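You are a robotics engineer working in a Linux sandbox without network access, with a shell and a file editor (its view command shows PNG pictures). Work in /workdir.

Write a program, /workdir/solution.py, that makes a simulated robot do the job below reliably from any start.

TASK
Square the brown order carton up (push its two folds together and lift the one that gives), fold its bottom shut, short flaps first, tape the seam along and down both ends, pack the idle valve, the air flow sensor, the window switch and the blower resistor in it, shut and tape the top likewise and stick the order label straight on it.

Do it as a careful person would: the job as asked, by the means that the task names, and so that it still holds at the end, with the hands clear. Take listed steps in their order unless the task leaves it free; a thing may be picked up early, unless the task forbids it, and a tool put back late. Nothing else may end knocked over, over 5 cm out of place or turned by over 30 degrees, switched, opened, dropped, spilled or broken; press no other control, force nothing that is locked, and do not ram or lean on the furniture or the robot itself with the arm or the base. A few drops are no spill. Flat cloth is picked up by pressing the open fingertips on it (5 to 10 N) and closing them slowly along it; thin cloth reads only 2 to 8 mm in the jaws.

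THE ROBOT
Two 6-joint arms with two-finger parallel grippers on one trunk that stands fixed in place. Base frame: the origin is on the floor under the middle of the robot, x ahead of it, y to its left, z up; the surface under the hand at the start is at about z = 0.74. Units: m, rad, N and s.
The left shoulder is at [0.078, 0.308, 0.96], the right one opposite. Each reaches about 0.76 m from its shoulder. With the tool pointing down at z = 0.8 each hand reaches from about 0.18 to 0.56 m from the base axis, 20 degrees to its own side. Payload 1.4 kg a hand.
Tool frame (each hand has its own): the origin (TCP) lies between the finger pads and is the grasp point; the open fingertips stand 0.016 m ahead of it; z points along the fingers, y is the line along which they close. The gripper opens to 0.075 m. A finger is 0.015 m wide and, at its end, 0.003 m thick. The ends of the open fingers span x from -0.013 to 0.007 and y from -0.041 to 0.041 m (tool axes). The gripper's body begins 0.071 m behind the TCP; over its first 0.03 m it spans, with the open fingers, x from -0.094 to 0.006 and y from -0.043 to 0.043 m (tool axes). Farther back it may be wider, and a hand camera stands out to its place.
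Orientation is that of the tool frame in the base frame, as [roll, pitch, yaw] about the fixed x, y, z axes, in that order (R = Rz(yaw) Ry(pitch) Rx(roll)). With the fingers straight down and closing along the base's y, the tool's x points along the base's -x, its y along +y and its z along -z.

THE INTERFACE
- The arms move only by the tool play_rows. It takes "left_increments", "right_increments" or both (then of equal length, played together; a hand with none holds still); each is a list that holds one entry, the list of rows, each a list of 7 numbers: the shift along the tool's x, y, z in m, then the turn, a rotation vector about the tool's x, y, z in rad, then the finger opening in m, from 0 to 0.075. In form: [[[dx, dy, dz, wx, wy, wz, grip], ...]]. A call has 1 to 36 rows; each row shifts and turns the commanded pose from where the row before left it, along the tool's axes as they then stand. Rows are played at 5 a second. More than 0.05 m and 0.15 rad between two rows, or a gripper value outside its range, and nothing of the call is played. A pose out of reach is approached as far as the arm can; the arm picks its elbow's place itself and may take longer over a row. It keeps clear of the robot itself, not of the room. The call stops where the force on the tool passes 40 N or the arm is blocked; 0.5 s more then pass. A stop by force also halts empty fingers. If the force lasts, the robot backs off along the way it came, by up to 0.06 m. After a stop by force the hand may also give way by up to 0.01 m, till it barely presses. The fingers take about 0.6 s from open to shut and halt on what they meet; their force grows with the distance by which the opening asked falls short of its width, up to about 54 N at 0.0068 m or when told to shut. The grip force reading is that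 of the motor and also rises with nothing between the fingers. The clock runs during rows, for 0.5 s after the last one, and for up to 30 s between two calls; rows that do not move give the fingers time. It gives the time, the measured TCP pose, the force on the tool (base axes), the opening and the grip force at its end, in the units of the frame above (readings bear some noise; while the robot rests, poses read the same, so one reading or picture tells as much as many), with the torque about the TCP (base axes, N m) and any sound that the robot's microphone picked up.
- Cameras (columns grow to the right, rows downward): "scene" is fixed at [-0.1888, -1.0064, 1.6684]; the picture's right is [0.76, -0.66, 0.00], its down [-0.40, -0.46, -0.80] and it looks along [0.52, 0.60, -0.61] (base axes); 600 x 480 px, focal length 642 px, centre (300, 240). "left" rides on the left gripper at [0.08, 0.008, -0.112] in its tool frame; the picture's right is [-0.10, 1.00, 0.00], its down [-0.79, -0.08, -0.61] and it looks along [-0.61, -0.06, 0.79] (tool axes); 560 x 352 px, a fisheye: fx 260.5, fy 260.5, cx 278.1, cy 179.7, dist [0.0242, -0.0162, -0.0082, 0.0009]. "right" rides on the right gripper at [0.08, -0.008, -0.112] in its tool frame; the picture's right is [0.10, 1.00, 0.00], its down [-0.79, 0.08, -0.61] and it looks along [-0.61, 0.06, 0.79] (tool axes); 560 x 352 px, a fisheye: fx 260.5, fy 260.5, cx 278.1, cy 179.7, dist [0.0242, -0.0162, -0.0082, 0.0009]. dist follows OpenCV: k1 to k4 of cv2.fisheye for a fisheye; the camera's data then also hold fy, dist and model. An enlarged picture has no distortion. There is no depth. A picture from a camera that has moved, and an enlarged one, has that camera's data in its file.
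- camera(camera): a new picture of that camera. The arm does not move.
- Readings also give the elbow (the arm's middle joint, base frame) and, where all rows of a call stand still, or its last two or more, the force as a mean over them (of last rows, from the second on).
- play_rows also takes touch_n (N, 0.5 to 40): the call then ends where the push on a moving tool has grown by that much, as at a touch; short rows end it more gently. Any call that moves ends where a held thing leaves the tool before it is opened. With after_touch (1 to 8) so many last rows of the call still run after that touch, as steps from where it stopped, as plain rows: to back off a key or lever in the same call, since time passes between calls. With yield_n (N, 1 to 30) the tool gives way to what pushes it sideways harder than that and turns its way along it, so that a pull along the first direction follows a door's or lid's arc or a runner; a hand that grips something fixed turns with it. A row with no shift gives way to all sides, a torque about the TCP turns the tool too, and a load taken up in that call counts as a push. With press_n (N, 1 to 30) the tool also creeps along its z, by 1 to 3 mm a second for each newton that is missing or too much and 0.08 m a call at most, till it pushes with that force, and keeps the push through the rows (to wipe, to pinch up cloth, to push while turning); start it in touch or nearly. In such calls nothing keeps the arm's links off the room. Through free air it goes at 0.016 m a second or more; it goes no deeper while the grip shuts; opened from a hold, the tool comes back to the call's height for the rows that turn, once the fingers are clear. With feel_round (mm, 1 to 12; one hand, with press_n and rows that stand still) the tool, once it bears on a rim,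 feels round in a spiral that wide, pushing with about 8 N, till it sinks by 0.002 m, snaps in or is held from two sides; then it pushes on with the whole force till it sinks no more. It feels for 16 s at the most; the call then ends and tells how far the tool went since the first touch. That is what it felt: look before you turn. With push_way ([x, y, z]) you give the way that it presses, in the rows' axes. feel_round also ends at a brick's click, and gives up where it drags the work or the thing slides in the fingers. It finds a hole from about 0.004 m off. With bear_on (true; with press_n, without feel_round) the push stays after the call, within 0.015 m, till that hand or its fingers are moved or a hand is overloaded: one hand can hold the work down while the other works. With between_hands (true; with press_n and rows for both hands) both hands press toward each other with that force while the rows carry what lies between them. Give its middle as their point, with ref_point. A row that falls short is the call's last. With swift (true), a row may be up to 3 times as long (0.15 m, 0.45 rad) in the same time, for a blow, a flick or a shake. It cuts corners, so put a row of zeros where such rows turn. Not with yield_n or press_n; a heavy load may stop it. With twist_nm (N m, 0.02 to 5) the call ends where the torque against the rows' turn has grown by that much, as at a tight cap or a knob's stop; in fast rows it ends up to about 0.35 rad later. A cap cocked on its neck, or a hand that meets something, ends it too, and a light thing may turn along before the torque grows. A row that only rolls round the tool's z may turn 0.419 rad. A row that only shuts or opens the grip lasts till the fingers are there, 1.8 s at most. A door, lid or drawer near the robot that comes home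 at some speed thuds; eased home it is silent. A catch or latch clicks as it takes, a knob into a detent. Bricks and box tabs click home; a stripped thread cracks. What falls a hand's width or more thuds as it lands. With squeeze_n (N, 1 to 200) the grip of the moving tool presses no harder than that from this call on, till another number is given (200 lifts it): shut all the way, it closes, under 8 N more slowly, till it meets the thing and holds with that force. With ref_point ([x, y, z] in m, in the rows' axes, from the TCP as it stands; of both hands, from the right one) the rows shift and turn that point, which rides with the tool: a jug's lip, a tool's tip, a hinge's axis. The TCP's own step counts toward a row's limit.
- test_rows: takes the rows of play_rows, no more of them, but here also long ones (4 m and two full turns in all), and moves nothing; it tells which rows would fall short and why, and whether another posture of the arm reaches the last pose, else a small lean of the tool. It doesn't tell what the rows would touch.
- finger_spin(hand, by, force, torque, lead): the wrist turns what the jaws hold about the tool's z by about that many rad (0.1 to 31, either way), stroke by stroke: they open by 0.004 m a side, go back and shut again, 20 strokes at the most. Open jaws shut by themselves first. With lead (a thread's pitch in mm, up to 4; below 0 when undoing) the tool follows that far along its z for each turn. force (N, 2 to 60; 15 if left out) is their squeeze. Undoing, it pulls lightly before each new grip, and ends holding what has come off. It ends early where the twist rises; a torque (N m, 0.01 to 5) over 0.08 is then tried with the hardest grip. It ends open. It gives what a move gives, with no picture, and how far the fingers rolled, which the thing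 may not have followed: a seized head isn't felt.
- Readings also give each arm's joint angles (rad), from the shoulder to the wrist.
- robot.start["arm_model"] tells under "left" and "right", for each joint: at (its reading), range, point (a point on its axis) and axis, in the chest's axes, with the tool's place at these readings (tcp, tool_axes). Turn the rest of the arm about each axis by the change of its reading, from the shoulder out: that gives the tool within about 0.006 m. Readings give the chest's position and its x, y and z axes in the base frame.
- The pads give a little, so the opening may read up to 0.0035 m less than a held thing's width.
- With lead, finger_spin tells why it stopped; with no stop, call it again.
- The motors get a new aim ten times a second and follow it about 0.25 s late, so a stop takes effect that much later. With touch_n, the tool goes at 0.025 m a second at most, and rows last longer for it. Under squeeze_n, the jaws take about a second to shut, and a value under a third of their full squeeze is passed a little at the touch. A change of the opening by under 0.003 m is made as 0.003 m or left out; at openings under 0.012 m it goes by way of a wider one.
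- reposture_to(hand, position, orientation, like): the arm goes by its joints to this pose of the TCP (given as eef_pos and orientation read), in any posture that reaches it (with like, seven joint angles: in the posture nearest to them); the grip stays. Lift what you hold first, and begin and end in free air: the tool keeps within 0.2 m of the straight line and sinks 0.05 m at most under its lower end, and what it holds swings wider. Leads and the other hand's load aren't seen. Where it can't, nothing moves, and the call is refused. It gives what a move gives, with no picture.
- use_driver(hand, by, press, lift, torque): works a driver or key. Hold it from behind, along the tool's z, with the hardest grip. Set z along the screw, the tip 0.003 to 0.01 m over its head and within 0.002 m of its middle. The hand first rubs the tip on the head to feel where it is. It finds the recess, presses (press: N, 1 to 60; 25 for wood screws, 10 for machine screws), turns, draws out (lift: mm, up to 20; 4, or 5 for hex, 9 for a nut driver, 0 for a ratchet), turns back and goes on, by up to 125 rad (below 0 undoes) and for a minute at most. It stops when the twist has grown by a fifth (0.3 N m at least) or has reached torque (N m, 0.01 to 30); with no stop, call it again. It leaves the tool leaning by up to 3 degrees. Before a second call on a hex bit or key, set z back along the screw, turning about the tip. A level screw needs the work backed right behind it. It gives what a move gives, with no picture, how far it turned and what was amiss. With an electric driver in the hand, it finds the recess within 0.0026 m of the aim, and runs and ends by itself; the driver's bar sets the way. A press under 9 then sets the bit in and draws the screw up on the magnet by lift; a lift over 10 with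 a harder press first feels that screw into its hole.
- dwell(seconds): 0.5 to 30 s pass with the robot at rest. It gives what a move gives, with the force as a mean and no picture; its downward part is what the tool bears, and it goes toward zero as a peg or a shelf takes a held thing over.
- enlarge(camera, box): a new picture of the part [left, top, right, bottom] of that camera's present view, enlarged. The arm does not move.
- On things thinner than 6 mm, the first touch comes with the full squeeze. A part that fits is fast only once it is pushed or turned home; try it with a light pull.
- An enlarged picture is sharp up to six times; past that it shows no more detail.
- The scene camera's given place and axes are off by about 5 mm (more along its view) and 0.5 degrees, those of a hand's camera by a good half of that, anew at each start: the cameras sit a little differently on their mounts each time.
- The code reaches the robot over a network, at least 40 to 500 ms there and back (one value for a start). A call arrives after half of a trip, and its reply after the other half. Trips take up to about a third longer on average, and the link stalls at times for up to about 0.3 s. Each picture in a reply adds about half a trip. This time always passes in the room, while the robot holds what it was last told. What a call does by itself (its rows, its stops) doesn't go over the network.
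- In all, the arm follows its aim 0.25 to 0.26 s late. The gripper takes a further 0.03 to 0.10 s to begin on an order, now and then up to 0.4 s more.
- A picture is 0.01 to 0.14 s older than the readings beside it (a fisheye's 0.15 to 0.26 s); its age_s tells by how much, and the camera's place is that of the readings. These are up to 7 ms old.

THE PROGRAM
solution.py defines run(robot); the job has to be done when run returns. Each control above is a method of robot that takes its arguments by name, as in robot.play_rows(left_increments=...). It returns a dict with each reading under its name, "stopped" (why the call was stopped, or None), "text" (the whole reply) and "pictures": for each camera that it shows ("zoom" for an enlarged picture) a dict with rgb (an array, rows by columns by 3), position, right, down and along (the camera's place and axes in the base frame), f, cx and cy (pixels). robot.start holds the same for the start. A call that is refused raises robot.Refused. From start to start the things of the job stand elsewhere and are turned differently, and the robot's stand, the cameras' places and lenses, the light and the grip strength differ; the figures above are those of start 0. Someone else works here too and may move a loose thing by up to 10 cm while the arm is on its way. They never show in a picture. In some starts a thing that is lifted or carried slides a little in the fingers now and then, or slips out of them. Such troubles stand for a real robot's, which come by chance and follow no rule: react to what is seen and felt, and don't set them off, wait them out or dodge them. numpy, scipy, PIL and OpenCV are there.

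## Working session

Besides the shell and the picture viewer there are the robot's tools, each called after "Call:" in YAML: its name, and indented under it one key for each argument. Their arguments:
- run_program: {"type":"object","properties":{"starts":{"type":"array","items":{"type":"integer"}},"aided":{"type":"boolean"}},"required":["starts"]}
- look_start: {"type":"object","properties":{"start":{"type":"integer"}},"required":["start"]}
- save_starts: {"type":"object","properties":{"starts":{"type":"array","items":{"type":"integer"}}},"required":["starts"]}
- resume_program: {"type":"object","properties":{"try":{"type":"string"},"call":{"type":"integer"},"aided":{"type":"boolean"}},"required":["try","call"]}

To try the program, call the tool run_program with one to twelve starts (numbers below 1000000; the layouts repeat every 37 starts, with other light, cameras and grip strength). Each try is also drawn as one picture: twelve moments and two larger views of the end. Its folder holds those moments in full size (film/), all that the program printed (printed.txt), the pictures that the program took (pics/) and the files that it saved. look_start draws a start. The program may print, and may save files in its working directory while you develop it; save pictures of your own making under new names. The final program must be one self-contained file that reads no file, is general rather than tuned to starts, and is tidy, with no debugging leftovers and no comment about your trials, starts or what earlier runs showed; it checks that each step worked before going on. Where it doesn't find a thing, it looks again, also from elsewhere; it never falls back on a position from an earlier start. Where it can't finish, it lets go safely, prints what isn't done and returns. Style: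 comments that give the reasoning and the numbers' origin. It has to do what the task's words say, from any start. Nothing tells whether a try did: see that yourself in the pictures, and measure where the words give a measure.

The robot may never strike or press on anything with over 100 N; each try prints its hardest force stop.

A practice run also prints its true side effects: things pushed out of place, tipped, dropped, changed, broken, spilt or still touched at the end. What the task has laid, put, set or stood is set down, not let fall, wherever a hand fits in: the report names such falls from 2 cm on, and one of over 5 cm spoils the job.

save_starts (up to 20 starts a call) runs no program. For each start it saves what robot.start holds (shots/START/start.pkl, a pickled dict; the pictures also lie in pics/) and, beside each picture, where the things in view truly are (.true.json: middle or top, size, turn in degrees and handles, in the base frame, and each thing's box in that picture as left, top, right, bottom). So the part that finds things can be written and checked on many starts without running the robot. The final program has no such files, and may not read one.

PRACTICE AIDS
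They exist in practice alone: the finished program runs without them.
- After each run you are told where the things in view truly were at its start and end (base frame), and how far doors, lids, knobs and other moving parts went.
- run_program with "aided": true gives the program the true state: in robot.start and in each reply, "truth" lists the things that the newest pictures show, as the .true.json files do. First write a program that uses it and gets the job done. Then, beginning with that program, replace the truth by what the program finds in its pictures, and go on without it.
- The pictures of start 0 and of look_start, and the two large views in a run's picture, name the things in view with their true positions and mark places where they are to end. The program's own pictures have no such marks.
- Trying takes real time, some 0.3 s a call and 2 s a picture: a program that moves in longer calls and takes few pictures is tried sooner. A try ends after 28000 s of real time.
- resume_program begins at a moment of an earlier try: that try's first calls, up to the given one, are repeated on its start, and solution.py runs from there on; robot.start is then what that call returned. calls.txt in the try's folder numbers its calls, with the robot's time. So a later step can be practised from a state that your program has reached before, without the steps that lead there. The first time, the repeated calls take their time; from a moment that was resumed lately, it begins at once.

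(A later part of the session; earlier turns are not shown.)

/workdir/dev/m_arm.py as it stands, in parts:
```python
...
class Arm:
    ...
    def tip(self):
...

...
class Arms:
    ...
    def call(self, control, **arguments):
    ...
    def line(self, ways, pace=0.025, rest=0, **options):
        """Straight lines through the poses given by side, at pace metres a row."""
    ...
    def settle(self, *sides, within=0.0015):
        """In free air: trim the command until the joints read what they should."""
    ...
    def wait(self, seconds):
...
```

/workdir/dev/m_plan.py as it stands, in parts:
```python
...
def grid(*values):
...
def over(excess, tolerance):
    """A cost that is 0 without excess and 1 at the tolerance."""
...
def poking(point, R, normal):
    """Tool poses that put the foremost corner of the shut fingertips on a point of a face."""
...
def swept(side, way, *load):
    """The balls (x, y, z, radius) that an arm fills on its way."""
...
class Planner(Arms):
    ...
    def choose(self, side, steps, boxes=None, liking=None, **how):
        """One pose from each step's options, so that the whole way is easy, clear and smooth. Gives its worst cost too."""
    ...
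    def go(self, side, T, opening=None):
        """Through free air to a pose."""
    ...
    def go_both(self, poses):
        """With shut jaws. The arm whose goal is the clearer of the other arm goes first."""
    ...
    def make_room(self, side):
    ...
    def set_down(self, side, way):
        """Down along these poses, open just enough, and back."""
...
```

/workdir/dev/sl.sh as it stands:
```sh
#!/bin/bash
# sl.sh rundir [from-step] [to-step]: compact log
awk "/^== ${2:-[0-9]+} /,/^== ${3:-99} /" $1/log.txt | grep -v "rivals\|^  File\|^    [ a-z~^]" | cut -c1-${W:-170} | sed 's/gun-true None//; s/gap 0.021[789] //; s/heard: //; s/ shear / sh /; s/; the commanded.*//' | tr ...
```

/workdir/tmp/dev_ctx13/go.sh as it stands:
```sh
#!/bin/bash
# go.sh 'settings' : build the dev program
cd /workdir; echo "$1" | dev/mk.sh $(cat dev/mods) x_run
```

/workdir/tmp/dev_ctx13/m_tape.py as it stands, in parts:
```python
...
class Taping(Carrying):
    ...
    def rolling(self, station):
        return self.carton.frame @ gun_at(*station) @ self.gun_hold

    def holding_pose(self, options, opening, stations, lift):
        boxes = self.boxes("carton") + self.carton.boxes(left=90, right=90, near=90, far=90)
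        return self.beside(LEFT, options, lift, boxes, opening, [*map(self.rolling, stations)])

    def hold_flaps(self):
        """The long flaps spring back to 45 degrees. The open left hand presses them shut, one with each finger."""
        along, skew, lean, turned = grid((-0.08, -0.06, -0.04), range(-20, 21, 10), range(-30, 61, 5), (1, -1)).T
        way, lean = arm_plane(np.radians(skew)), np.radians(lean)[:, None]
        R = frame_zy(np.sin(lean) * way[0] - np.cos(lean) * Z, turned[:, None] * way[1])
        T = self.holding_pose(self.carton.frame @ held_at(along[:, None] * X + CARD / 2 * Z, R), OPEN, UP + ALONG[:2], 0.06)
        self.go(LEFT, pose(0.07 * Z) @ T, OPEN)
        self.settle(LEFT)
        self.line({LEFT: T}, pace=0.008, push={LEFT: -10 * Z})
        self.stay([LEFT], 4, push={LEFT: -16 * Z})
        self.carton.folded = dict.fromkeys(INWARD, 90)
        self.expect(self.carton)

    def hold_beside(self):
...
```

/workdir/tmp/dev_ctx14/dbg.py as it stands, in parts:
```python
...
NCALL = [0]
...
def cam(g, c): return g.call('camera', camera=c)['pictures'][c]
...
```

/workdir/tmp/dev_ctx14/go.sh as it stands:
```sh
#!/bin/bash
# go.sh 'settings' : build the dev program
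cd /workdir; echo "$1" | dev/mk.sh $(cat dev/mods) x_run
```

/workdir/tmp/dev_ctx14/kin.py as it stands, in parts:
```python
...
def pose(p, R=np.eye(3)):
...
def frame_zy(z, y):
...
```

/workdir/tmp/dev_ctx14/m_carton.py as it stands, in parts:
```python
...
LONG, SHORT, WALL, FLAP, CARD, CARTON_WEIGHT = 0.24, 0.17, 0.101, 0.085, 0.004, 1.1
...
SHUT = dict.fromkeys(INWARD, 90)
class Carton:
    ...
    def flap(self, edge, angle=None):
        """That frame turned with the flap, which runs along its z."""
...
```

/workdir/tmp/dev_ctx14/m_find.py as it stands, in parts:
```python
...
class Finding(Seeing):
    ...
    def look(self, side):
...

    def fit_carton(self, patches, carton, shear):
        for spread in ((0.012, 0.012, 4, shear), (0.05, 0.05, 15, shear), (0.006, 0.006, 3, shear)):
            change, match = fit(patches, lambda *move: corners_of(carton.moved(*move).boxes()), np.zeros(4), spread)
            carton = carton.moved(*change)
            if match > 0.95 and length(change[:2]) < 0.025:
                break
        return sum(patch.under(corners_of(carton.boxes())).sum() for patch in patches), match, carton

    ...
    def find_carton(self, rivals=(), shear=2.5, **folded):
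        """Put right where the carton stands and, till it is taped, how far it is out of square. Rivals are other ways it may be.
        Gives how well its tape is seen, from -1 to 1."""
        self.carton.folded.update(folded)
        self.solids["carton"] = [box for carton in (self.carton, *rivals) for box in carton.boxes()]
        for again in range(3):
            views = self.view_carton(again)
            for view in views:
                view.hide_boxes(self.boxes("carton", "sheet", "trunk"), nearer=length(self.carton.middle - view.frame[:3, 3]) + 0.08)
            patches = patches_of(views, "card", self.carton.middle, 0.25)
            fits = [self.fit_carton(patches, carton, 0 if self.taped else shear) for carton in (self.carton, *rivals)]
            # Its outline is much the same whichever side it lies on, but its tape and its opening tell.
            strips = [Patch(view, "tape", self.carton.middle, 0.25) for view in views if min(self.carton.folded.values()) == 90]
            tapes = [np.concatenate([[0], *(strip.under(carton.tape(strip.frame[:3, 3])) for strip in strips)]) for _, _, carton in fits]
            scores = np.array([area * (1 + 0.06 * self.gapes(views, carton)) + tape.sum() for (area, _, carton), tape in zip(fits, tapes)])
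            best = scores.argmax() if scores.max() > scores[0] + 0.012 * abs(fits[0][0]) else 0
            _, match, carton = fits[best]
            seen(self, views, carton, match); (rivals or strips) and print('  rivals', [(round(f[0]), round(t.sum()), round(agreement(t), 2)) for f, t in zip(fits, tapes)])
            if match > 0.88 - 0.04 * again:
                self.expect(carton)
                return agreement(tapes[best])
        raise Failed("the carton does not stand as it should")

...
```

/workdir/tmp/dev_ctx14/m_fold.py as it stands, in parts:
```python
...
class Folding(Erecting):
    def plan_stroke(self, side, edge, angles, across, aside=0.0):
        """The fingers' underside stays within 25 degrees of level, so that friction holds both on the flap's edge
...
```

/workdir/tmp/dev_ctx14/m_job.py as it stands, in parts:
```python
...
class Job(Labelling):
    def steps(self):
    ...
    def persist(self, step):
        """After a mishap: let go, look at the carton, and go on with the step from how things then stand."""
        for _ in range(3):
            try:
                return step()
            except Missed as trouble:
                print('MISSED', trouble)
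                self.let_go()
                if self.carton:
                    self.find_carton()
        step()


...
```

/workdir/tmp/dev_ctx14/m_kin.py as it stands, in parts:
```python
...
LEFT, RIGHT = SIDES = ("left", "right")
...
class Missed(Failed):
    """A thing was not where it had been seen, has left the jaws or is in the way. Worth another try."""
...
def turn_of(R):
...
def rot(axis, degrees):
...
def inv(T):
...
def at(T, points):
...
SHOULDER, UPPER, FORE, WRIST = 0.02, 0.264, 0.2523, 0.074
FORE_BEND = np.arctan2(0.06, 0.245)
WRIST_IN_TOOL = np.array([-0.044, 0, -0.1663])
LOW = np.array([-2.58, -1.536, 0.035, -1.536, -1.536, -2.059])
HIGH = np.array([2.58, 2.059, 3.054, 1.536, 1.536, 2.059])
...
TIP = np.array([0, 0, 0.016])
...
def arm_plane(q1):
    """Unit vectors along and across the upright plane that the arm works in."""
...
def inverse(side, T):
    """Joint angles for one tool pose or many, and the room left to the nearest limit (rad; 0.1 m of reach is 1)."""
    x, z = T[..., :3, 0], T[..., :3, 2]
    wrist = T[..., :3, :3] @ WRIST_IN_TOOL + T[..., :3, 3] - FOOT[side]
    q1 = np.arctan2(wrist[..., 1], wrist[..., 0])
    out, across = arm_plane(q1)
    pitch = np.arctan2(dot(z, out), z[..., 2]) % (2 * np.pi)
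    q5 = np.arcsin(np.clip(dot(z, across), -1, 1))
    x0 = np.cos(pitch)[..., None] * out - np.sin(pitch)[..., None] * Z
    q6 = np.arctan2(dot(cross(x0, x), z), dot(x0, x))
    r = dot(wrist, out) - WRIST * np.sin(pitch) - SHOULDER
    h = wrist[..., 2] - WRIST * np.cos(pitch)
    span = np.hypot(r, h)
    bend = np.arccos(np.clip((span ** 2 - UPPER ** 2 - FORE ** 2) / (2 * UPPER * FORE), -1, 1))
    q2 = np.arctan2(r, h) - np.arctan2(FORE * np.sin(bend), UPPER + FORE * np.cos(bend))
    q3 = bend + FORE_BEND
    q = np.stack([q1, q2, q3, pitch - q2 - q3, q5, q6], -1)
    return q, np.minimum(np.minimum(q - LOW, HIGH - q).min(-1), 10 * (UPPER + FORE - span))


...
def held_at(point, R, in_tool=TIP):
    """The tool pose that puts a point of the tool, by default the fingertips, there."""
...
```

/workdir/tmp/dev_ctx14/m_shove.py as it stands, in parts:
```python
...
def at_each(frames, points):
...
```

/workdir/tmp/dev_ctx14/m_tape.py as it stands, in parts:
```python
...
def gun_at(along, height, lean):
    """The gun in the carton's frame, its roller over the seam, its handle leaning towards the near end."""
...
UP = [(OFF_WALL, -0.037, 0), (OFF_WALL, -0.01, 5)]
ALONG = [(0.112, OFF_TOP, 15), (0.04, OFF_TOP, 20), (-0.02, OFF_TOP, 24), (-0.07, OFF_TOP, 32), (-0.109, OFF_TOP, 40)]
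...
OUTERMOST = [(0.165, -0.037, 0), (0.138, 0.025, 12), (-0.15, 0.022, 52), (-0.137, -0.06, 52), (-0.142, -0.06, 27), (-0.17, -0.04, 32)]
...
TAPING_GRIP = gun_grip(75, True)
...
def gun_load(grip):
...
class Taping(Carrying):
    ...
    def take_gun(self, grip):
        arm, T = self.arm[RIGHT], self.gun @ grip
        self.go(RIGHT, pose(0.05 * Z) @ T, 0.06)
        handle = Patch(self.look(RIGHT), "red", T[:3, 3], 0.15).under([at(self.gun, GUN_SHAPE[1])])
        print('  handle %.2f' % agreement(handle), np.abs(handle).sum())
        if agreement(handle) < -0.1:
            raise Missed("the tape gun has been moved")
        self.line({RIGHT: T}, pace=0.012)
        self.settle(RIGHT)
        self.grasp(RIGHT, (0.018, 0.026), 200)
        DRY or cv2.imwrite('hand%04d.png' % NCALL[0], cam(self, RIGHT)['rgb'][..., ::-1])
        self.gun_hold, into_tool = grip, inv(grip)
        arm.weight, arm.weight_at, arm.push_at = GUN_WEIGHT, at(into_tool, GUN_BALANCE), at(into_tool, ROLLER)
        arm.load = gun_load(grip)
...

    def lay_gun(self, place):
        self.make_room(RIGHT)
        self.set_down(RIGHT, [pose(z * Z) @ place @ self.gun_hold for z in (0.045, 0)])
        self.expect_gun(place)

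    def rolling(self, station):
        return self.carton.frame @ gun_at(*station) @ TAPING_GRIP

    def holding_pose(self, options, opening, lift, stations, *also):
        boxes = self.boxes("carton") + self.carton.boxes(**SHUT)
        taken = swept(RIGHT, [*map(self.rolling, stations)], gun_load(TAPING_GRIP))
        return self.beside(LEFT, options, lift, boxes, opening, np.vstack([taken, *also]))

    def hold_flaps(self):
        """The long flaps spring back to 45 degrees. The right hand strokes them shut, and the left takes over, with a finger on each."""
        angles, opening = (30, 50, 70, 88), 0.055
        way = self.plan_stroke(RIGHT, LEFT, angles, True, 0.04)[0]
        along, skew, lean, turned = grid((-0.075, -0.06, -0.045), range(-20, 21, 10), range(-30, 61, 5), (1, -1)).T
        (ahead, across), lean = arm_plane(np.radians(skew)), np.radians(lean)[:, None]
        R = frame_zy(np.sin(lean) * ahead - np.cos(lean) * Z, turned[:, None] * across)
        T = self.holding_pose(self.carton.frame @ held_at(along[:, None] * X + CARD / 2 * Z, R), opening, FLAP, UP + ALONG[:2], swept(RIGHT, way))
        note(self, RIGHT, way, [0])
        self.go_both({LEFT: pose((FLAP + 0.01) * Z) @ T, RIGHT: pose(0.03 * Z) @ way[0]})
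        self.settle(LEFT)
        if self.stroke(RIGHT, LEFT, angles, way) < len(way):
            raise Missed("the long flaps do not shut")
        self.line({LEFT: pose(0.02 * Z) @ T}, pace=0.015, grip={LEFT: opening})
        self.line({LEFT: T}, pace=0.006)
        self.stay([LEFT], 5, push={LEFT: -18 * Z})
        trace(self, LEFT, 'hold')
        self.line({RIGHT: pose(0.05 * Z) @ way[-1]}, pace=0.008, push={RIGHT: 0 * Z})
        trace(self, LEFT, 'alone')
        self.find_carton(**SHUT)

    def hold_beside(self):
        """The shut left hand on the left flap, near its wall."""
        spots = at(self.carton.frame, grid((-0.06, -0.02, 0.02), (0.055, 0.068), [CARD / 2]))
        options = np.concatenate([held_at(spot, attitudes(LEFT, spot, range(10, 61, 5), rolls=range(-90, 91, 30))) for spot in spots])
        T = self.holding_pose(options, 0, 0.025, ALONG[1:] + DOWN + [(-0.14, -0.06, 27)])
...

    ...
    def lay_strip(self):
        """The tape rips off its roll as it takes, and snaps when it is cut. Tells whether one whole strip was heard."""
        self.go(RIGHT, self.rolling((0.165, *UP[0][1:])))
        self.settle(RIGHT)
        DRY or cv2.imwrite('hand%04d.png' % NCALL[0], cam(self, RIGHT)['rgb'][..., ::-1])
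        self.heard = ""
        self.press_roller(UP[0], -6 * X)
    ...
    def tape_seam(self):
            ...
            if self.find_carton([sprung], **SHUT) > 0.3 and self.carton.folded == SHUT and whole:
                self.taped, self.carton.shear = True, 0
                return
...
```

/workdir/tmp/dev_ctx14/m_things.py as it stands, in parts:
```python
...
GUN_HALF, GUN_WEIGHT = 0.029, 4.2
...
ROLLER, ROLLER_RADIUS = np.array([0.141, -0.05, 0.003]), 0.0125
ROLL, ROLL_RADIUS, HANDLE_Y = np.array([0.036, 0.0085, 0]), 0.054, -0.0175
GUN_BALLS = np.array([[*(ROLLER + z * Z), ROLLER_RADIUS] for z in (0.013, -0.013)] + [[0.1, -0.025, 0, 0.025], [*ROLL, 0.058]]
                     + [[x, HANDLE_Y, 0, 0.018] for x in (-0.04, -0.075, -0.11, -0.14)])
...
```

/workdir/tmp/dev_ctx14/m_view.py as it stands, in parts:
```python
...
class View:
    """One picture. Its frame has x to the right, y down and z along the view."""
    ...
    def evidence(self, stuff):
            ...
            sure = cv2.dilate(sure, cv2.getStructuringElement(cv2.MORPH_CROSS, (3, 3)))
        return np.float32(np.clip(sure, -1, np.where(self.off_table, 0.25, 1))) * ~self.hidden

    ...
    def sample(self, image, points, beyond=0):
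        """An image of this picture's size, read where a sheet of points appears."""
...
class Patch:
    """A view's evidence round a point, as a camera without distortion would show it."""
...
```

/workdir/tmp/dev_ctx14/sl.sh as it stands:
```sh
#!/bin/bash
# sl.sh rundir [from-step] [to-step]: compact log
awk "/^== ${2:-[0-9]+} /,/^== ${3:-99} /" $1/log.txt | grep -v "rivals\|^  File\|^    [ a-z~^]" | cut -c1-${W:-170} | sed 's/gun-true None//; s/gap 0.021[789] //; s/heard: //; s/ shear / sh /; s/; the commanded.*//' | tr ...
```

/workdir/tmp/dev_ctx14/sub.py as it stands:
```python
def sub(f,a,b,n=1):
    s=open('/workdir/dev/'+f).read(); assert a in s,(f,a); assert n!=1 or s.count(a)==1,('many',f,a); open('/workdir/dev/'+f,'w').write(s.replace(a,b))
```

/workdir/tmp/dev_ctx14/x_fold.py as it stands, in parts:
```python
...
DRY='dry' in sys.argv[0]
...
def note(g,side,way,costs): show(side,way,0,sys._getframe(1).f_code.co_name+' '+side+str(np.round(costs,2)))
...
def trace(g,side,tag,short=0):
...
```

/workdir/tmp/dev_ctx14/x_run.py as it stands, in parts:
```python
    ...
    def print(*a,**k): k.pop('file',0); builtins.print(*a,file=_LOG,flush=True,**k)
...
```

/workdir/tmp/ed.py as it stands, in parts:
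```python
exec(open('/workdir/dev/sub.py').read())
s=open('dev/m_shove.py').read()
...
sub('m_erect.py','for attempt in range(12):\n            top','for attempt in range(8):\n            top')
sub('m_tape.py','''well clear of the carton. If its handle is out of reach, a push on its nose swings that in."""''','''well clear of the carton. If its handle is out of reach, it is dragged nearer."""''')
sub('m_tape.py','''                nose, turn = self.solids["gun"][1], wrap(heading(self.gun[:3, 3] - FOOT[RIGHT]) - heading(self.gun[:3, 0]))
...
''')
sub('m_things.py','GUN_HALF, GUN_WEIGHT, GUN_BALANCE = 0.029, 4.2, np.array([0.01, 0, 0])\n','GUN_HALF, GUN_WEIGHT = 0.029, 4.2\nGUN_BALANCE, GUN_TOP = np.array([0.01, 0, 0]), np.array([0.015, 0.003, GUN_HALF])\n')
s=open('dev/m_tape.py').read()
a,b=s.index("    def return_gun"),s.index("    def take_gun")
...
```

```bash
cd /workdir && python3 - <<'EOF'
exec(open('/workdir/dev/sub.py').read())
s=open('dev/m_tape.py').read()
a=s.index("    def hold_flaps"); b=s.index("    def hold_beside")
s=s[:a]+'''    def hold_flaps(self):
        """The long flaps spring back to 45 degrees. The right hand lays its fingers across both edges and presses
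        straight down, so that the carton stays put. Then the left takes over, with a finger on each flap."""
        across = pose(0.018 * self.carton.frame[:3, 1]) @ self.plan_stroke(RIGHT, LEFT, [79], True, 0.04)[0][0]
        along, skew, lean, turned = grid((-0.075, -0.06, -0.045), range(-20, 21, 10), range(-30, 61, 5), (1, -1)).T
        (ahead, aside), lean, opening = arm_plane(np.radians(skew)), np.radians(lean)[:, None], 0.055
        R = frame_zy(np.sin(lean) * ahead - np.cos(lean) * Z, turned[:, None] * aside)
        options, above = self.carton.frame @ held_at(along[:, None] * X + CARD / 2 * Z, R), pose((FLAP + 0.005) * Z)
        T = self.holding_pose(options, opening, FLAP, UP + ALONG[:2], swept(RIGHT, [across, above @ across]))
        note(self, RIGHT, [across], [0])
        self.go_both({LEFT: above @ T, RIGHT: above @ across})
        self.settle(*SIDES, within=0.003)
        self.line({RIGHT: pose(0.045 * Z) @ across}, pace=0.012)
        self.line({RIGHT: across}, pace=0.004, push={RIGHT: -12 * Z})
        trace(self, RIGHT, 'across')
        if self.arm[RIGHT].tip[2] > at(across, TIP)[2] + 0.025:
            raise Missed("the long flaps do not shut")
        self.line({LEFT: pose(0.03 * Z) @ T}, pace=0.015, grip={LEFT: opening})
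        self.line({LEFT: T}, pace=0.004, push={LEFT: -18 * Z})
        trace(self, LEFT, 'hold')
        self.line({RIGHT: pose(0.05 * Z) @ across}, pace=0.008, push={RIGHT: 0 * Z})
        trace(self, LEFT, 'alone')
        self.find_carton(**SHUT)

'''+s[b:]
open('dev/m_tape.py','w').write(s)
sub('m_tape.py','''        return self.carton.frame @ gun_at(*station) @ TAPING_GRIP
''','''        return self.carton.frame @ gun_at(*station) @ self.gun_hold

    def find_gun_in_hand(self):
        """Between the jaws it can slide two ways and tilt. The hand's camera shows the dark groove round the roll's hub."""
        self.wait(0.5)
        view = View(RIGHT, self.call("camera", camera=RIGHT)["pictures"][RIGHT])
        view.frame = TAPING_GRIP @ self.eye[RIGHT][0]
        dark = cv2.blur(cv2.morphologyEx(view.light, cv2.MORPH_BLACKHAT, np.ones((9, 9))), (3, 3))
        shifts = HUB + grid(np.arange(-15, 25, 1.25), [0], np.arange(-25, 20, 1.25)) / 1000
        slips = np.concatenate([held_at(shifts, rot(Y, tilt), HUB) for tilt in range(-12, 13)])
        darkness = view.sample(dark, at_each(slips, GROOVE)).mean(1)
        slip = slips[darkness.argmax()]
        print('  in hand %.2f' % darkness.max(), ((at(slip, HUB) - HUB) * 1000).round(), np.degrees(turn_of(slip[:3, :3]))[1].round())
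        DRY or cv2.imwrite('hand%04d.png' % NCALL[0], view.rgb[..., ::-1])
        if darkness.max() < 0.55:             # it is about 1 on the groove
            raise Missed("the tape gun has slid in the jaws")
        self.gun_hold = inv(slip) @ TAPING_GRIP
        self.arm[RIGHT].push_at = at(inv(self.gun_hold), ROLLER)
''')
sub('m_tape.py','''        taken = swept(RIGHT, [*map(self.rolling, stations)], gun_load(TAPING_GRIP))''','''        taken = swept(RIGHT, [self.carton.frame @ gun_at(*station) @ TAPING_GRIP for station in stations], gun_load(TAPING_GRIP))''')
sub('m_tape.py','''        DRY or cv2.imwrite('hand%04d.png' % NCALL[0], cam(self, RIGHT)['rgb'][..., ::-1])
        self.gun_hold, into''','''        self.gun_hold, into''')
sub('m_tape.py','''        self.go(RIGHT, self.rolling((0.165, *UP[0][1:])))
        self.settle(RIGHT)
        DRY or cv2.imwrite('hand%04d.png' % NCALL[0], cam(self, RIGHT)['rgb'][..., ::-1])
''','''        self.go(RIGHT, self.rolling(OUTERMOST[0]))
        self.find_gun_in_hand()
        self.line({RIGHT: self.rolling(OUTERMOST[0])})
        self.settle(RIGHT)
''')
sub('m_tape.py','''    def lay_gun(self, place):
        self.make_room(RIGHT)
        self.set_down(RIGHT, [pose(z * Z) @ place @ self.gun_hold for z in (0.045, 0)])''','''    def lay_gun(self, place):
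        grip = inv(self.gun) @ self.arm[RIGHT].taken_at
        self.make_room(RIGHT)
        self.set_down(RIGHT, [pose(z * Z) @ place @ grip for z in (0.045, 0)])''')
sub('m_things.py','''GUN_BALLS =''','''HUB = ROLL + GUN_HALF * Z
GROOVE = np.array([HUB + 0.037 * rot(Z, angle) @ X for angle in range(95, 266, 5)])      # the half of it towards the handle
GUN_BALLS =''')
sub('m_tape.py','''        handle = Patch(self.look(RIGHT), "red", T[:3, 3], 0.15)''','''        handle = Patch(self.look(RIGHT), "red", T[:3, 3], 0.15)''')
sub('m_view.py','''np.where(self.off_table, 0.25, 1)))''','''np.where(self.off_table & (stuff != "red"), 0.25, 1)))''')
sub('m_find.py','''        self.carton.folded.update(folded)
''','''        self.carton.folded.update(folded)
        if self.taped or self.carton.folded[LEFT] >= 45:
            shear = self.carton.shear = 0
''')
sub('m_find.py','''carton, 0 if self.taped else shear)''','''carton, shear)''')
sub('m_find.py','''and, till it is taped, how far''','''and, till its flaps hold it, how far''')
sub('m_tape.py','''self.taped, self.carton.shear = True, 0''','''self.taped = True''')
sub('m_job.py','for _ in range(3):','for _ in range(6):')
EOF
cat dev/stubs.py | cut -c1-220; cat dev/m_shove.py
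```

```text
def _find_all(self):
    self.__dict__.update(self.robot.world); self.eye=W['eye']; self.on_table=within(self.outline,GROUND)>.004
    for h,q in zip(SIDES,TOUR[-1]): self.arm[h].q=q.copy(); self.arm[h].grip=0; self.arm[h].sent=forward(h,q)
    self.gun_home=self.gun; self.wait(.5); self.expect_parts([pose((*b.frame[:2,3],self.table),b.frame[:3,:3]) for b in self.solids['parts']])
Finding.find_all=_find_all
class NoView:
    def hide_boxes(self,*a,**k): pass
class Patch:
    def __init__(self,*a): pass
    def under(self,s): return np.ones(1000)
Finding.look=lambda self,side:NoView()
Finding.fit_part=lambda self,v,guess,t=0:(guess,1)
seen_parts=lambda *a:None
def _find_carton(self,rivals=(),shear=0,**k): self.carton.folded.update(k); self.expect(self.carton); self.view_carton(0); return 1
Finding.find_carton=_find_carton
def _fg(self,views): self.solids['gun']=gun_boxes(self.gun); return True
Finding.find_gun=_fg
_shove=Shoving.shove
def _sh(self,frame,thing,gyr,goal,own):
    r=_shove(self,frame,thing,gyr,goal,own); LOG.append('SHOVE%d'%(100*gyr))
    return r
_drag=Shoving.drag
def _dr(self,tracks,press,boxes): LOG.append('DRAG%d:%d'%(len(tracks),press)); _drag(self,tracks,press,boxes)
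Shoving.drag=_dr
Shoving.shove=_sh
Finding.find_flat=Finding.find_label=lambda self,views:None
patches_of=lambda *a,**k:[]
fit=lambda patches,model,guess,*a,**k:(np.asarray(guess,float),1)
def _grasp(self,side,widths,squeeze): self.set_grip(side,np.mean(widths),7); a=self.arm[side]; a.held,a.taken_at=a.gap,a.aim
Arms.grasp=_grasp
Taping.check_strip=lambda *a:None
_lay=Taping.lay_strip
Taping.lay_strip=lambda self:(_lay(self),True)[1]
_missed=Missed.__init__
def _m(self,*a): LOG.append('MISSED(%s in %s)'%(a[0][4:],'>'.join(f.name for f in traceback.extract_stack()[-6:-1] if f.name not in('persist','run','go','route','line')))); _missed(self,*a)
Missed.__init__=_m
def _lfp(self,count,near):
    if len(self.parts)<count: raise Failed('parts')
    return True
Finding.look_for_parts=_lfp
_route=Planner.route
def _rt(self,side,goal,opening):
    try: return _route(self,side,goal,opening)
    except Missed:
        for q in (self.arm[side].q,goal):
            c,f=self.gaps(side,q,[],opening); t={n:round(1000*self.gaps(side,q,b,opening,alone=True)[1].min()) for n,b in self.solids.items()}
            LOG.append('NOWAY(%s q%s mate %.0f ball %d %s)'%(forward(side,q)[:3,3].round(2),np.degrees(q).round().astype(int),1000*f.min(),f.argmin(),{n:v for n,v in t.items() if v<30}))
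        raise
Planner.route=_rt

if os.environ.get('TOP'):
    exec(open('/workdir/tmp/top.py').read().split('\n',1)[1].rsplit('if __name__',1)[0]); IMS=[]
    def _w(cls,name):
        f=getattr(cls,name)
        def h(self,*a,**k):
            try: return f(self,*a,**k)
            finally: IMS.append(topview(self,name+' '+LOG[-1][:30],k=190)); sheet(IMS[-20:],5)
        setattr(cls,name,h)
    for n in ('clear_flat','lay_ready','move_towards','stow','turn_upright','lay_gun_ready','stick_label','free_part'): _w(Job,n)

# ------------------------------------------------------------------ shoving and dragging things over the table

GYRATION = 0.135                              # about how far from its middle the carton bears on the table


def all_standing(xs, ys, yaws, z):
    x, y, yaw = grid(xs, ys, yaws).T
    return pose(np.c_[x, y, 0 * x + z], frame_zx(Z, arm_plane(np.radians(yaw))[0]))


def at_each(frames, points):
    return points @ np.swapaxes(frames[:, :3, :3], 1, 2) + frames[:, None, :3, 3]


def hull(height, top=FLAP):
    """The carton as one box in its own frame."""
    return Box(pose(), (-LONG / 2 - CARD, -SHORT / 2 - CARD, -height), (LONG / 2 + CARD, SHORT / 2 + CARD, top))


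def remoteness(frames, goal):
    """About how far the corners of cartons lie from the goal's. Half a turn changes nothing."""
    return length(frames[..., :2, 3] - goal[:2, 3]) + 0.15 * np.arccos(np.abs(frames[..., :3, 0] @ goal[:3, 0]).clip(0, 1))


class Shoving(Finding):

    def room_round(self, frames, thing, overhang=0.02, boxes=None):
        """How clear of the other things and of the table's edge a box would be in each frame."""
        points = at_each(frames, thing.points())
        return np.min([box.distance(points).min(1) for box in boxes or self.boxes("carton")]
                      + [within(self.outline, points).min(1) + overhang], 0)

    def better_place(self, frame, places, cost_at, gain):
        """The nearby place that makes the next step easiest, if it gains that much over the present one."""
        now = cost_at(frame)
        costs = [cost_at(place) + 3 * remoteness(place, frame) for place in places if now > gain]
        print('  cost here %.1f best %.1f' % (now, min(costs, default=now)))
        return places[np.argmin(costs)] if min(costs, default=now) < now - gain else None

    def shove_carton(self, goal):
        carton = self.carton
        carton.frame = self.shove(carton.frame, hull(carton.height, 0).placed(carton.frame), GYRATION, goal, self.solids["carton"])
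        self.find_carton()

    def plan_shove(self, side, edge, inward, depth, moves, boxes):
        """The pose in which the shut fingers reach that deep past a point of an upper edge, and its cost."""
        R = attitudes(side, edge, range(-30, 61, 10), range(-60, 61, 15), range(-100, 101, 25))
        R = R[(rise(R, -inward) > -35) & (rise(R, Z) > 15)]
        tips, ridges = (ends @ np.swapaxes(R, 1, 2) for ends in (RIDGE_START, RIDGE_WAY))
        lowest = tips[..., 2].min(1, keepdims=True)
        under = np.concatenate([tips, tips + ridges * ((lowest + depth - tips[..., 2]) / ridges[..., 2]).clip(0)[..., None]], 1)
        foremost = under[np.arange(len(R)), (under @ inward).argmax(1)]
        options = pose(edge - np.c_[foremost[:, :2], lowest + depth], R)
        return self.easiest(side, options, [pose(-0.018 * inward), *moves], boxes, over(10 - rise(R, -inward), 45),
                            touching=4, opening=0, alone=True)

    def shove(self, frame, thing, gyration, goal, own):
        """One push with a fingertip on a side of a box, towards the goal and with a second push in mind. frame lies at the
        thing's balance; own are its boxes among the solids. Gives the frame that should result."""
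        boxes, shape = self.boxes(*own), thing.placed(inv(frame))
        depth, stride, pushes = min(2 * thing.half[2], 0.03), gyration / 27, []
        for turn, aside in product(INWARD.values(), np.linspace(-0.8, 0.8, 5)):
            inward, along = rot(Z, turn).T[:2]
            spot = at(shape.frame, (aside * along - inward + Z) * shape.half)
            # With dry friction it slides along the push and turns by the push's leverage.
            step = pose(stride * inward, turn_by(stride * cross(spot, inward) * Z / gyration ** 2))
            where = at(frame, spot), frame[:3, :3] @ inward, depth
            cost, side = min((self.plan_shove(side, *where, [], boxes)[1], side) for side in SIDES)
            if cost < 4 and min(box.distance(where[0] - 0.018 * where[1] - depth * Z) for box in boxes) > 0.008:
                pushes += [(cost, side, where, np.array([np.linalg.matrix_power(step, k) for k in range(0, count, 2)]))
                           for count in range(3, 20, 2)]
        if not pushes:
            return frame
        ease, steps = np.array([push[0] for push in pushes]) / 100, np.array([push[3][-1] for push in pushes])
        first = remoteness(frame @ steps, goal)
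        second = (remoteness((frame @ steps)[:, None] @ steps, goal) + ease + 0.015).min(1)
        wanted = min(0.03, self.room_round(frame[None], shape, 0.05, boxes)[0])
        costs = 0.25 * first + np.minimum(first, second) + over(wanted - self.room_round(frame @ steps, shape, 0.05, boxes), 0.08)
        plans = []
        for k in np.argsort(costs + ease)[:40]:
            _, side, where, way = pushes[k]
            if len(plans) < 8:
                moves = frame @ way @ inv(frame)
                T, cost = self.plan_shove(side, *where, moves[-1:], boxes)
                plans += [(costs[k] + cost / 100 + over(cost - 4, 10), side, where[1], T, moves, cost)] * bool(cost < 6)
        if not plans:
            return frame
        _, side, inward, T, moves, cost = min(plans, key=lambda plan: plan[0])
        note(self, side, [T], [cost, 1000 + 1000 * remoteness(frame, goal), 1000 + 1000 * remoteness(moves[-1] @ frame, goal)])
        print('  shove from', frame[:2, 3].round(3), round(heading(frame[:3, 0])), 'to', (moves[-1] @ frame)[:2, 3].round(3), round(heading((moves[-1] @ frame)[:3, 0])), 'goal', goal[:2, 3].round(3), round(heading(goal[:3, 0])))
        off = pose(-0.018 * inward) @ T
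        self.make_room(side)
        self.go(side, pose(0.03 * Z) @ off, 0)
        self.line({side: off}, pace=0.008, push={side: -Z * (thing.half[2] < 0.02)})       # by a low thing it slides on the table
        self.line({side: list(moves @ T)}, pace=0.008)
        self.line({side: [moves[-1] @ off, pose(0.03 * Z) @ moves[-1] @ off]}, pace=0.012, push={side: 0 * Z})
        return moves[-1] @ frame

    def plan_drag(self, side, track, boxes):
        R = attitudes(side, track.mean(0), range(0, 76, 5), rolls=range(-45, 46, 15))
        return self.choose(side, [poking(spot, R, Z) for spot in track], [boxes] * len(track), [1 + R[:, 2, 2]] * len(track),
                           touching=4, opening=0, alone=True)

    def drag(self, tracks, press, boxes):
        """Fingertips bear on a thing's top and take it along their tracks. The table holds back with some 0.4 of the pressure."""
        ways = {side: self.plan_drag(side, track, boxes)[0] for side, track in tracks.items()}
        for side, track in tracks.items(): note(self, side, ways[side], [self.plan_drag(side, track, boxes)[1], 1000 + 1000 * length(track[-1] - track[0])])
        for side in SIDES:
            self.park(side)
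        for side, way in ways.items():
            self.go(side, pose(0.025 * Z) @ way[0], 0)
        self.settle(*ways, within=0.003)
        self.line({side: way[0] for side, way in ways.items()}, pace=0.008)
        self.stay(ways, 3, push=dict.fromkeys(ways, -press * Z))
        self.line(ways, pace=0.006, rest=2, push={side: press * (0.4 * unit(track[-1] - track[0]) - Z) for side, track in tracks.items()})
        for side in ways: trace(self, side, 'there')
        self.line({side: pose(0.04 * Z) @ way[-1] for side, way in ways.items()}, pace=0.008, push=dict.fromkeys(ways, 0 * Z))

    def draw_in(self, frame, own, spot, press, costs_of):
        """Drag a thing by one spot to a place nearby where it is much easier to take, if there is one. Gives its frame."""
        boxes, shifts = self.boxes(*own), grid(*[np.linspace(-0.1, 0.1, 9)] * 2, [0])
        room = np.min([self.room_round(pose(share * shifts), box, 0, boxes) for box in own for share in (0.5, 1)], 0)
        staying = length(shifts).argmin()
        costs = costs_of(pose(shifts) @ frame) + over(min(0.02, room[staying]) - room, 0.003) + 10 * length(shifts)
        track = at(frame, spot) + np.linspace(0, shifts[costs.argmin()], 3)
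        cost, side = min((self.plan_drag(side, track, boxes)[1], side) for side in SIDES)
        print('  draw in: %.1f to %.1f, reach %.1f' % (costs[staying], costs.min(), cost), shifts[costs.argmin()])
        if cost > 8 or costs.min() > 0.7 * costs[staying]:
            return frame
        self.drag({side: track}, press, boxes)
        return pose(track[-1] - track[0]) @ frame
```

```bash
cd /workdir && python3 - <<'EOF'
exec(open('/workdir/dev/sub.py').read())
sub('m_kin.py','''(2 * UPPER * FORE), -1, 1))''','''(2 * UPPER * FORE), -1, np.cos(LEAST_BEND)))''')
sub('m_kin.py','''    return q, np.minimum(np.minimum(q - LOW, HIGH - q).min(-1), 10 * (UPPER + FORE - span))''','''    spare = UPPER + FORE - span               # the least bend takes 0.005 of it
    return q, np.minimum.reduce([np.minimum(q - LOW, HIGH - q).min(-1), 10 * spare, 20 * (spare - 0.005)])''')
sub('m_kin.py','''WRIST_IN_TOOL =''','''LEAST_BEND = 0.3                              # with the elbow straighter, its friction alone reads as 40 N on the tool
WRIST_IN_TOOL =''')
sub('m_shove.py','np.linspace(-0.8, 0.8, 5)','np.linspace(-0.7, 0.7, 5)')
sub('m_shove.py','''        return self.choose(side, [poking(spot, R, Z) for spot in track], [boxes] * len(track), [1 + R[:, 2, 2]] * len(track),
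                           touching=4, opening=0, alone=True)''','''        steps = [poking(spot, R, Z) for spot in track]
        # The thing may hang back by a step, and the arm must not be stretched straight then.
        liking = [1 + R[:, 2, 2] + over(-inverse(side, before)[1], 0.05) for before in steps[:1] + steps[:-1]]
        return self.choose(side, steps, [boxes] * len(track), liking, touching=4, opening=0, alone=True)''')
open('dev/stubs.py','a').write("\nTaping.find_gun_in_hand=lambda self:None\n")
EOF
cat tmp/dry_bg.py | head -5; ls tmp/dry*; dev/go.sh "RESUME=('088_start66','ready0'); FIRST=5; LAST=6
def FIX(g):
    f=Job.let_go
    def lg(self): f(self); Job.let_go=f; raise Failed('abort')
    Job.let_go=lg"
```

```text
"""dry.py [starts|all] [-v]: run solution.py on a purely kinematic robot with perception stubbed"""
import os; os.environ['OMP_NUM_THREADS']=os.environ['OPENBLAS_NUM_THREADS']='1'
import pickle,sys,io,contextlib,traceback,time,copy,signal,multiprocessing as mp
src=open('/workdir/tmp/sol_dry.py').read(); src=src[:src.index('import os as _os')] if 'import os as _os' in src else src
exec(compile(src,'/workdir/tmp/sol_dry.py','exec'))
tmp/dry.txt
tmp/dry1.txt
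tmp/dry2.txt
tmp/dry_all.txt
tmp/dry_bg.py
```

Call:
resume_program:
  try: "088_start66"
  call: 188
  aided: true

```text
start 66: the program ran to its end; ended at 798 s after 150 calls; force stops 0; side effects: none; picture: runs/092_start66/film.png
truly, at the start (base frame, m): brown order carton middle [0.499, -0.179, 0.734], turned -76.0 degrees; idle valve middle [0.757, -0.128, 0.75], turned 103.0 degrees; brown order carton inside top [0.456, -0.189, 0.821], turned -76.0 degrees; air flow sensor middle [0.597, 0.058, 0.745], turned 2.0 degrees; window switch middle [0.475, 0.014, 0.748], turned -21.0 degrees; blower resistor middle [0.468, 0.131, 0.747], turned -107.0 degrees; order label middle [0.759, 0.041, 0.808], turned -128.0 degrees; brown order carton left bottom flap middle [0.404, -0.165, 0.741], turned to 0.0 degrees (shut 90.0, open 0.0); brown order carton front bottom flap middle [0.408, -0.201, 0.734], turned to 0.0 degrees (shut 90.0, open 0.0); brown order carton left wall middle [0.491, -0.144, 0.741], turned to 2.0 degrees (shut 90.0, open 0.0); brown order carton back bottom flap middle [0.448, -0.366, 0.744], turned to 0.0 degrees (shut 90.0, open 0.0); brown order carton left top flap middle [0.578, -0.123, 0.741], turned to 0.0 degrees (shut 90.0, open 0.0); brown order carton back wall middle [0.539, -0.344, 0.744], turned to 178.0 degrees (shut 90.0, open 0.0); brown order carton front top flap middle [0.59, -0.157, 0.734], turned to 0.0 degrees (shut 90.0, open 0.0); brown order carton back top flap middle [0.63, -0.322, 0.744], turned to 0.0 degrees (shut 90.0, open 0.0)
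truly, at the end (base frame, m): brown order carton middle [0.418, -0.275, 0.869], turned -49.0 degrees; idle valve middle [0.757, -0.128, 0.75], turned 103.0 degrees; brown order carton inside top [0.484, -0.219, 0.913], turned -49.0 degrees; air flow sensor middle [0.597, 0.058, 0.745], turned 2.0 degrees; window switch middle [0.475, 0.014, 0.748], turned -21.0 degrees; blower resistor middle [0.468, 0.131, 0.747], turned -107.0 degrees; order label middle [0.759, 0.041, 0.808], turned -128.0 degrees; brown order carton front bottom flap middle [0.451, -0.247, 0.919], turned to 90.3 degrees (shut 90.0, open 0.0); brown order carton right bottom flap middle [0.537, -0.279, 0.914], turned to 92.5 degrees (shut 90.0, open 0.0); brown order carton left bottom flap middle [0.433, -0.161, 0.916], turned to 90.0 degrees (shut 90.0, open 0.0); brown order carton back bottom flap middle [0.52, -0.193, 0.919], turned to 90.3 degrees (shut 90.0, open 0.0); brown order carton right wall middle [0.565, -0.313, 0.869], turned to 88.7 degrees (shut 90.0, open 0.0); brown order carton front top flap middle [0.419, -0.275, 0.775], turned to 0.9 degrees (shut 90.0, open 0.0); brown order carton left wall middle [0.406, -0.127, 0.869], turned to 88.7 degrees (shut 90.0, open 0.0)
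truly, parts that move: brown order carton left bottom flap turns from 90 (shut) to 0 (open) degrees: 0 at the start, 0 to 114.6 on the way, 90 at the end; brown order carton front bottom flap turns from 90 (shut) to 0 (open) degrees: 0 at the start, 0 to 90.3 on the way, 90.3 at the end; brown order carton left wall turns from 90 (shut) to 0 (open) degrees: 2 at the start, 2 to 92.1 on the way, 88.7 at the end; brown order carton back bottom flap turns from 90 (shut) to 0 (open) degrees: 0 at the start, 0 to 90.3 on the way, 90.3 at the end; brown order carton left top flap turns from 90 (shut) to 0 (open) degrees: 0 at the start, -0.1 to 0 on the way, -0.1 at the end; brown order carton back wall turns from 90 (shut) to 0 (open) degrees: 178 at the start, 87.9 to 178 on the way, 91.3 at the end; brown order carton front top flap turns from 90 (shut) to 0 (open) degrees: 0 at the start, -2.6 to 4.3 on the way, 0.9 at the end; brown order carton back top flap turns from 90 (shut) to 0 (open) degrees: 0 at the start, -2.6 to 6.2 on the way, 3.7 at the end
FAILED step 5 abort
```

```bash
cd /workdir && dev/go.sh '' && cp solution.py tmp/sol_dry.py && (OVER=3.8 timeout 1700 python3 tmp/dry_bg.py all > tmp/dry_all.txt 2>&1 &) ; cd /workdir; dev/sl.sh runs/092_start66 | cut -c1-7000
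```

```text
== 5 taping the bottom [188] t=477| work cost 3.6|workplace right[3.47] [(63, 55, -23)]| gun [194] match 0.99 [0.477 -0.662 0.75 ] 21 [-30 -23 -11] -2.7|SAVED ready0 after call 194 t=486|beside left[0.39 1064.56] [(50, -1, 1)]|hold_flaps right[0] [(42, 59, 7)]| r across err [-2 0 -14] [1 0 13]| l hold err [6 -8 5] [2 -2 20]| l alone err [6 -9 5] [2 -2 20]| seen [206] t=516 match 0.969 [0.478 -0.242 0.857] yaw -54.0 sh 0.0 moved [-9 -5] | true rbf=92 ftf=4 lw=89 [-2 -20 -12] -4.2| handle 0.65 1077.044| [215] roller [425 -123 -122] F [0 0 -6] | in hand 1.05 [5 0 -6] 7.0| [225] roller [129 -1 -45] F [13 4 -0] | [226] roller [125 -1 -21] F [12 4 -2] | >> [230] rip| [230] roller [114 3 13] F [4 3 6] | >> [231] rip, rip| [231] roller [53 -2 14] F [3 2 5] |beside left[1.4 1025.89] [(51, -56, 12)]| >> [234] rip| >> [236] rip, rip| [236] roller [-6 -2 15] F [3 2 5] | >> [237] rip, rip, rip| [237] roller [-61 -1 16] F [2 2 5] | >> [238] rip, rip| [238] roller [-101 -0 16] F [2 0 5] | >> [242] rip| [242] roller [-129 -6 -17] F [-8 4 -4] | [243] roller [-128 -2 -28] F [-7 -1 0] | >> [244] rip| [250] roller [-129 -1 -67] F [-7 -2 0] | [251] roller [-128 1 -69] F [-8 -0 -4] | [252] roller [-130 16 -60] F [-7 -1 -4] | [253] roller [-133 25 -56] F [-8 0 -3] | [254] roller [-134 32 -50] F [-9 -1 -2] | [255] gap 0.0220 roller [-133 41 -44] F [-8 -0 -3] | >> [260] snap| r down 0.0217 err [-0 -1 5] [1 0 -2]| seen [270] t=650 match 0.982 [0.476 -0.241 0.857] yaw -50.9 sh 0.0 moved [0 -3] | true rbf=92 lw=89 [-9 -20 -12] -1.1| work cost 4.5|workplace right[3.48] [(63, 55, -23)]| gun [276] match 1.00 [0.478 -0.664 0.75 ] 21 [-28 -23 -11] -2.9|SAVED ready0_276 after call 276 t=662|beside left[0.39 1063.92] [(50, 2, -1)]|hold_flaps right[0] [(41, 59, 6)]| r across err [-5 -5 -16] [-2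 -1 13]| l hold err [-1 -7 6] [2 -0 20]| l alone err [-2 -8 6] [-0 1 20]| seen [289] t=693 match 0.964 [0.481 -0.242 0.857] yaw -53.4 sh 0.0 moved [5 -0] | true rbf=92 btf=4 lw=89 [-5 -22 -12] -3.7| handle 0.61 1063.9484| [298] roller [425 -131 -123] F [1 0 -7] | in hand 1.05 [4 0 -2] 8.0| [308] roller [130 -3 -42] F [11 3 -3] | [309] roller [123 -0 -15] F [11 4 -1] | [313] roller [112 -3 14] F [2 2 3] | [314] roller [47 -4 15] F [4 3 4] |MISSED the tape has not taken| r down 0.0217 err [-2 0 4] [-0 0 -1]|Traceback (most recent call last):|<run_path>.Missed: the tape has not taken||During handling of the above exception, another exception occurred:||Traceback (most recent call last):|<run_path>.Failed: abort|| t=796.6 bbf=90 fbf=90 lbf=90 rbf=92 lw=89 box [0.485 -0.22 0.869] yaw -49.8 z [-0 -0 -1]|
```

View /workdir/runs/092_start66/film.png

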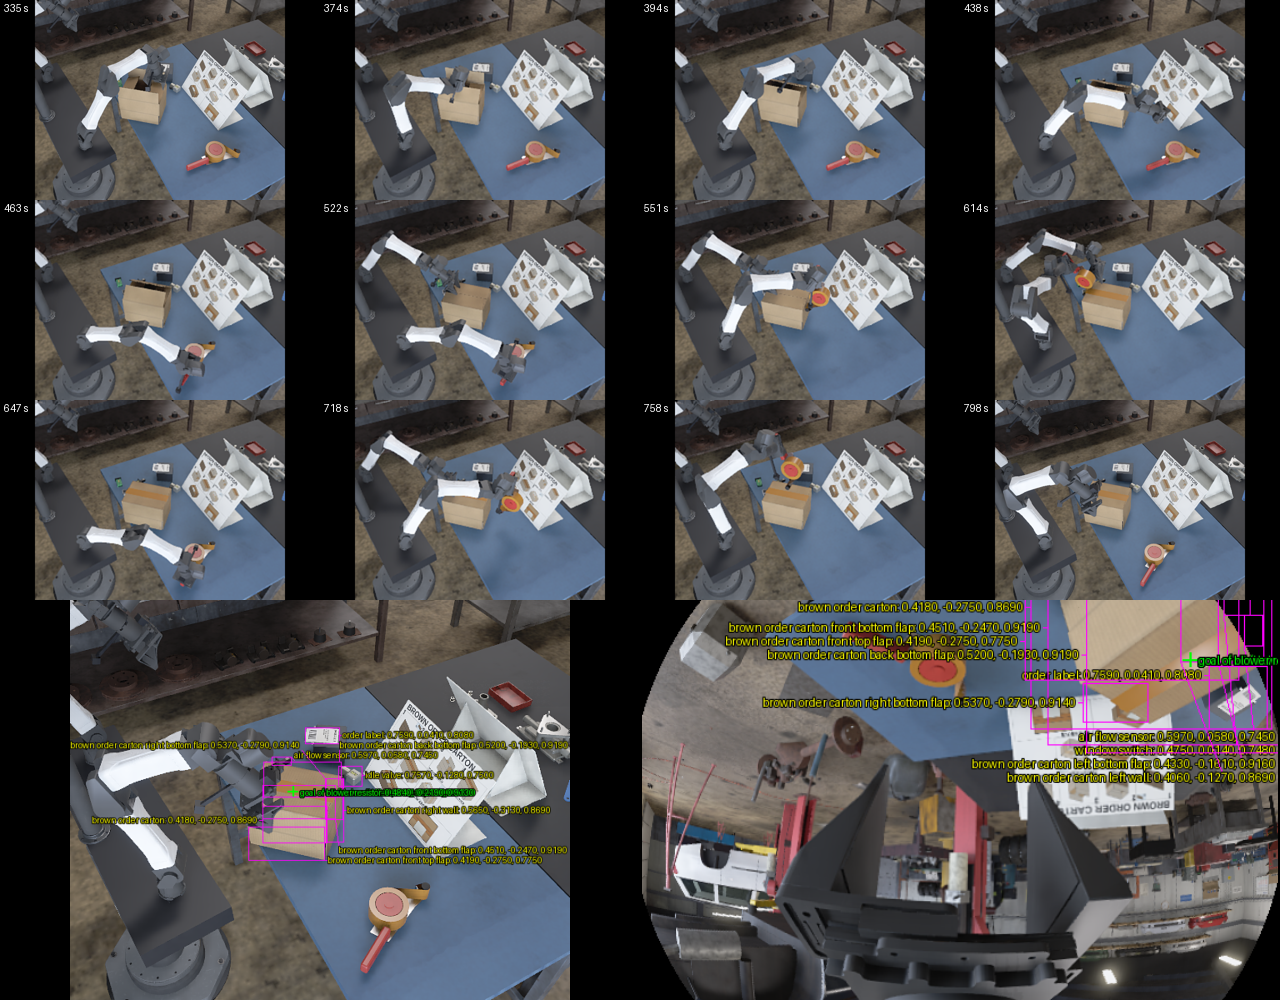

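```bash
cd /workdir; for s in 40 50 83; do dev/sl.sh runs/082_start$s 5 5 | tr '|' '\n' | grep -E "roller|rip|snap" | tr '\n' '|' | sed 's/roller//g; s/>>//g; s/  */ /g' | cut -c1-900; echo; done
```

```text
awk: fatal: cannot open file `runs/082_start40/log.txt' for reading: No such file or directory
```

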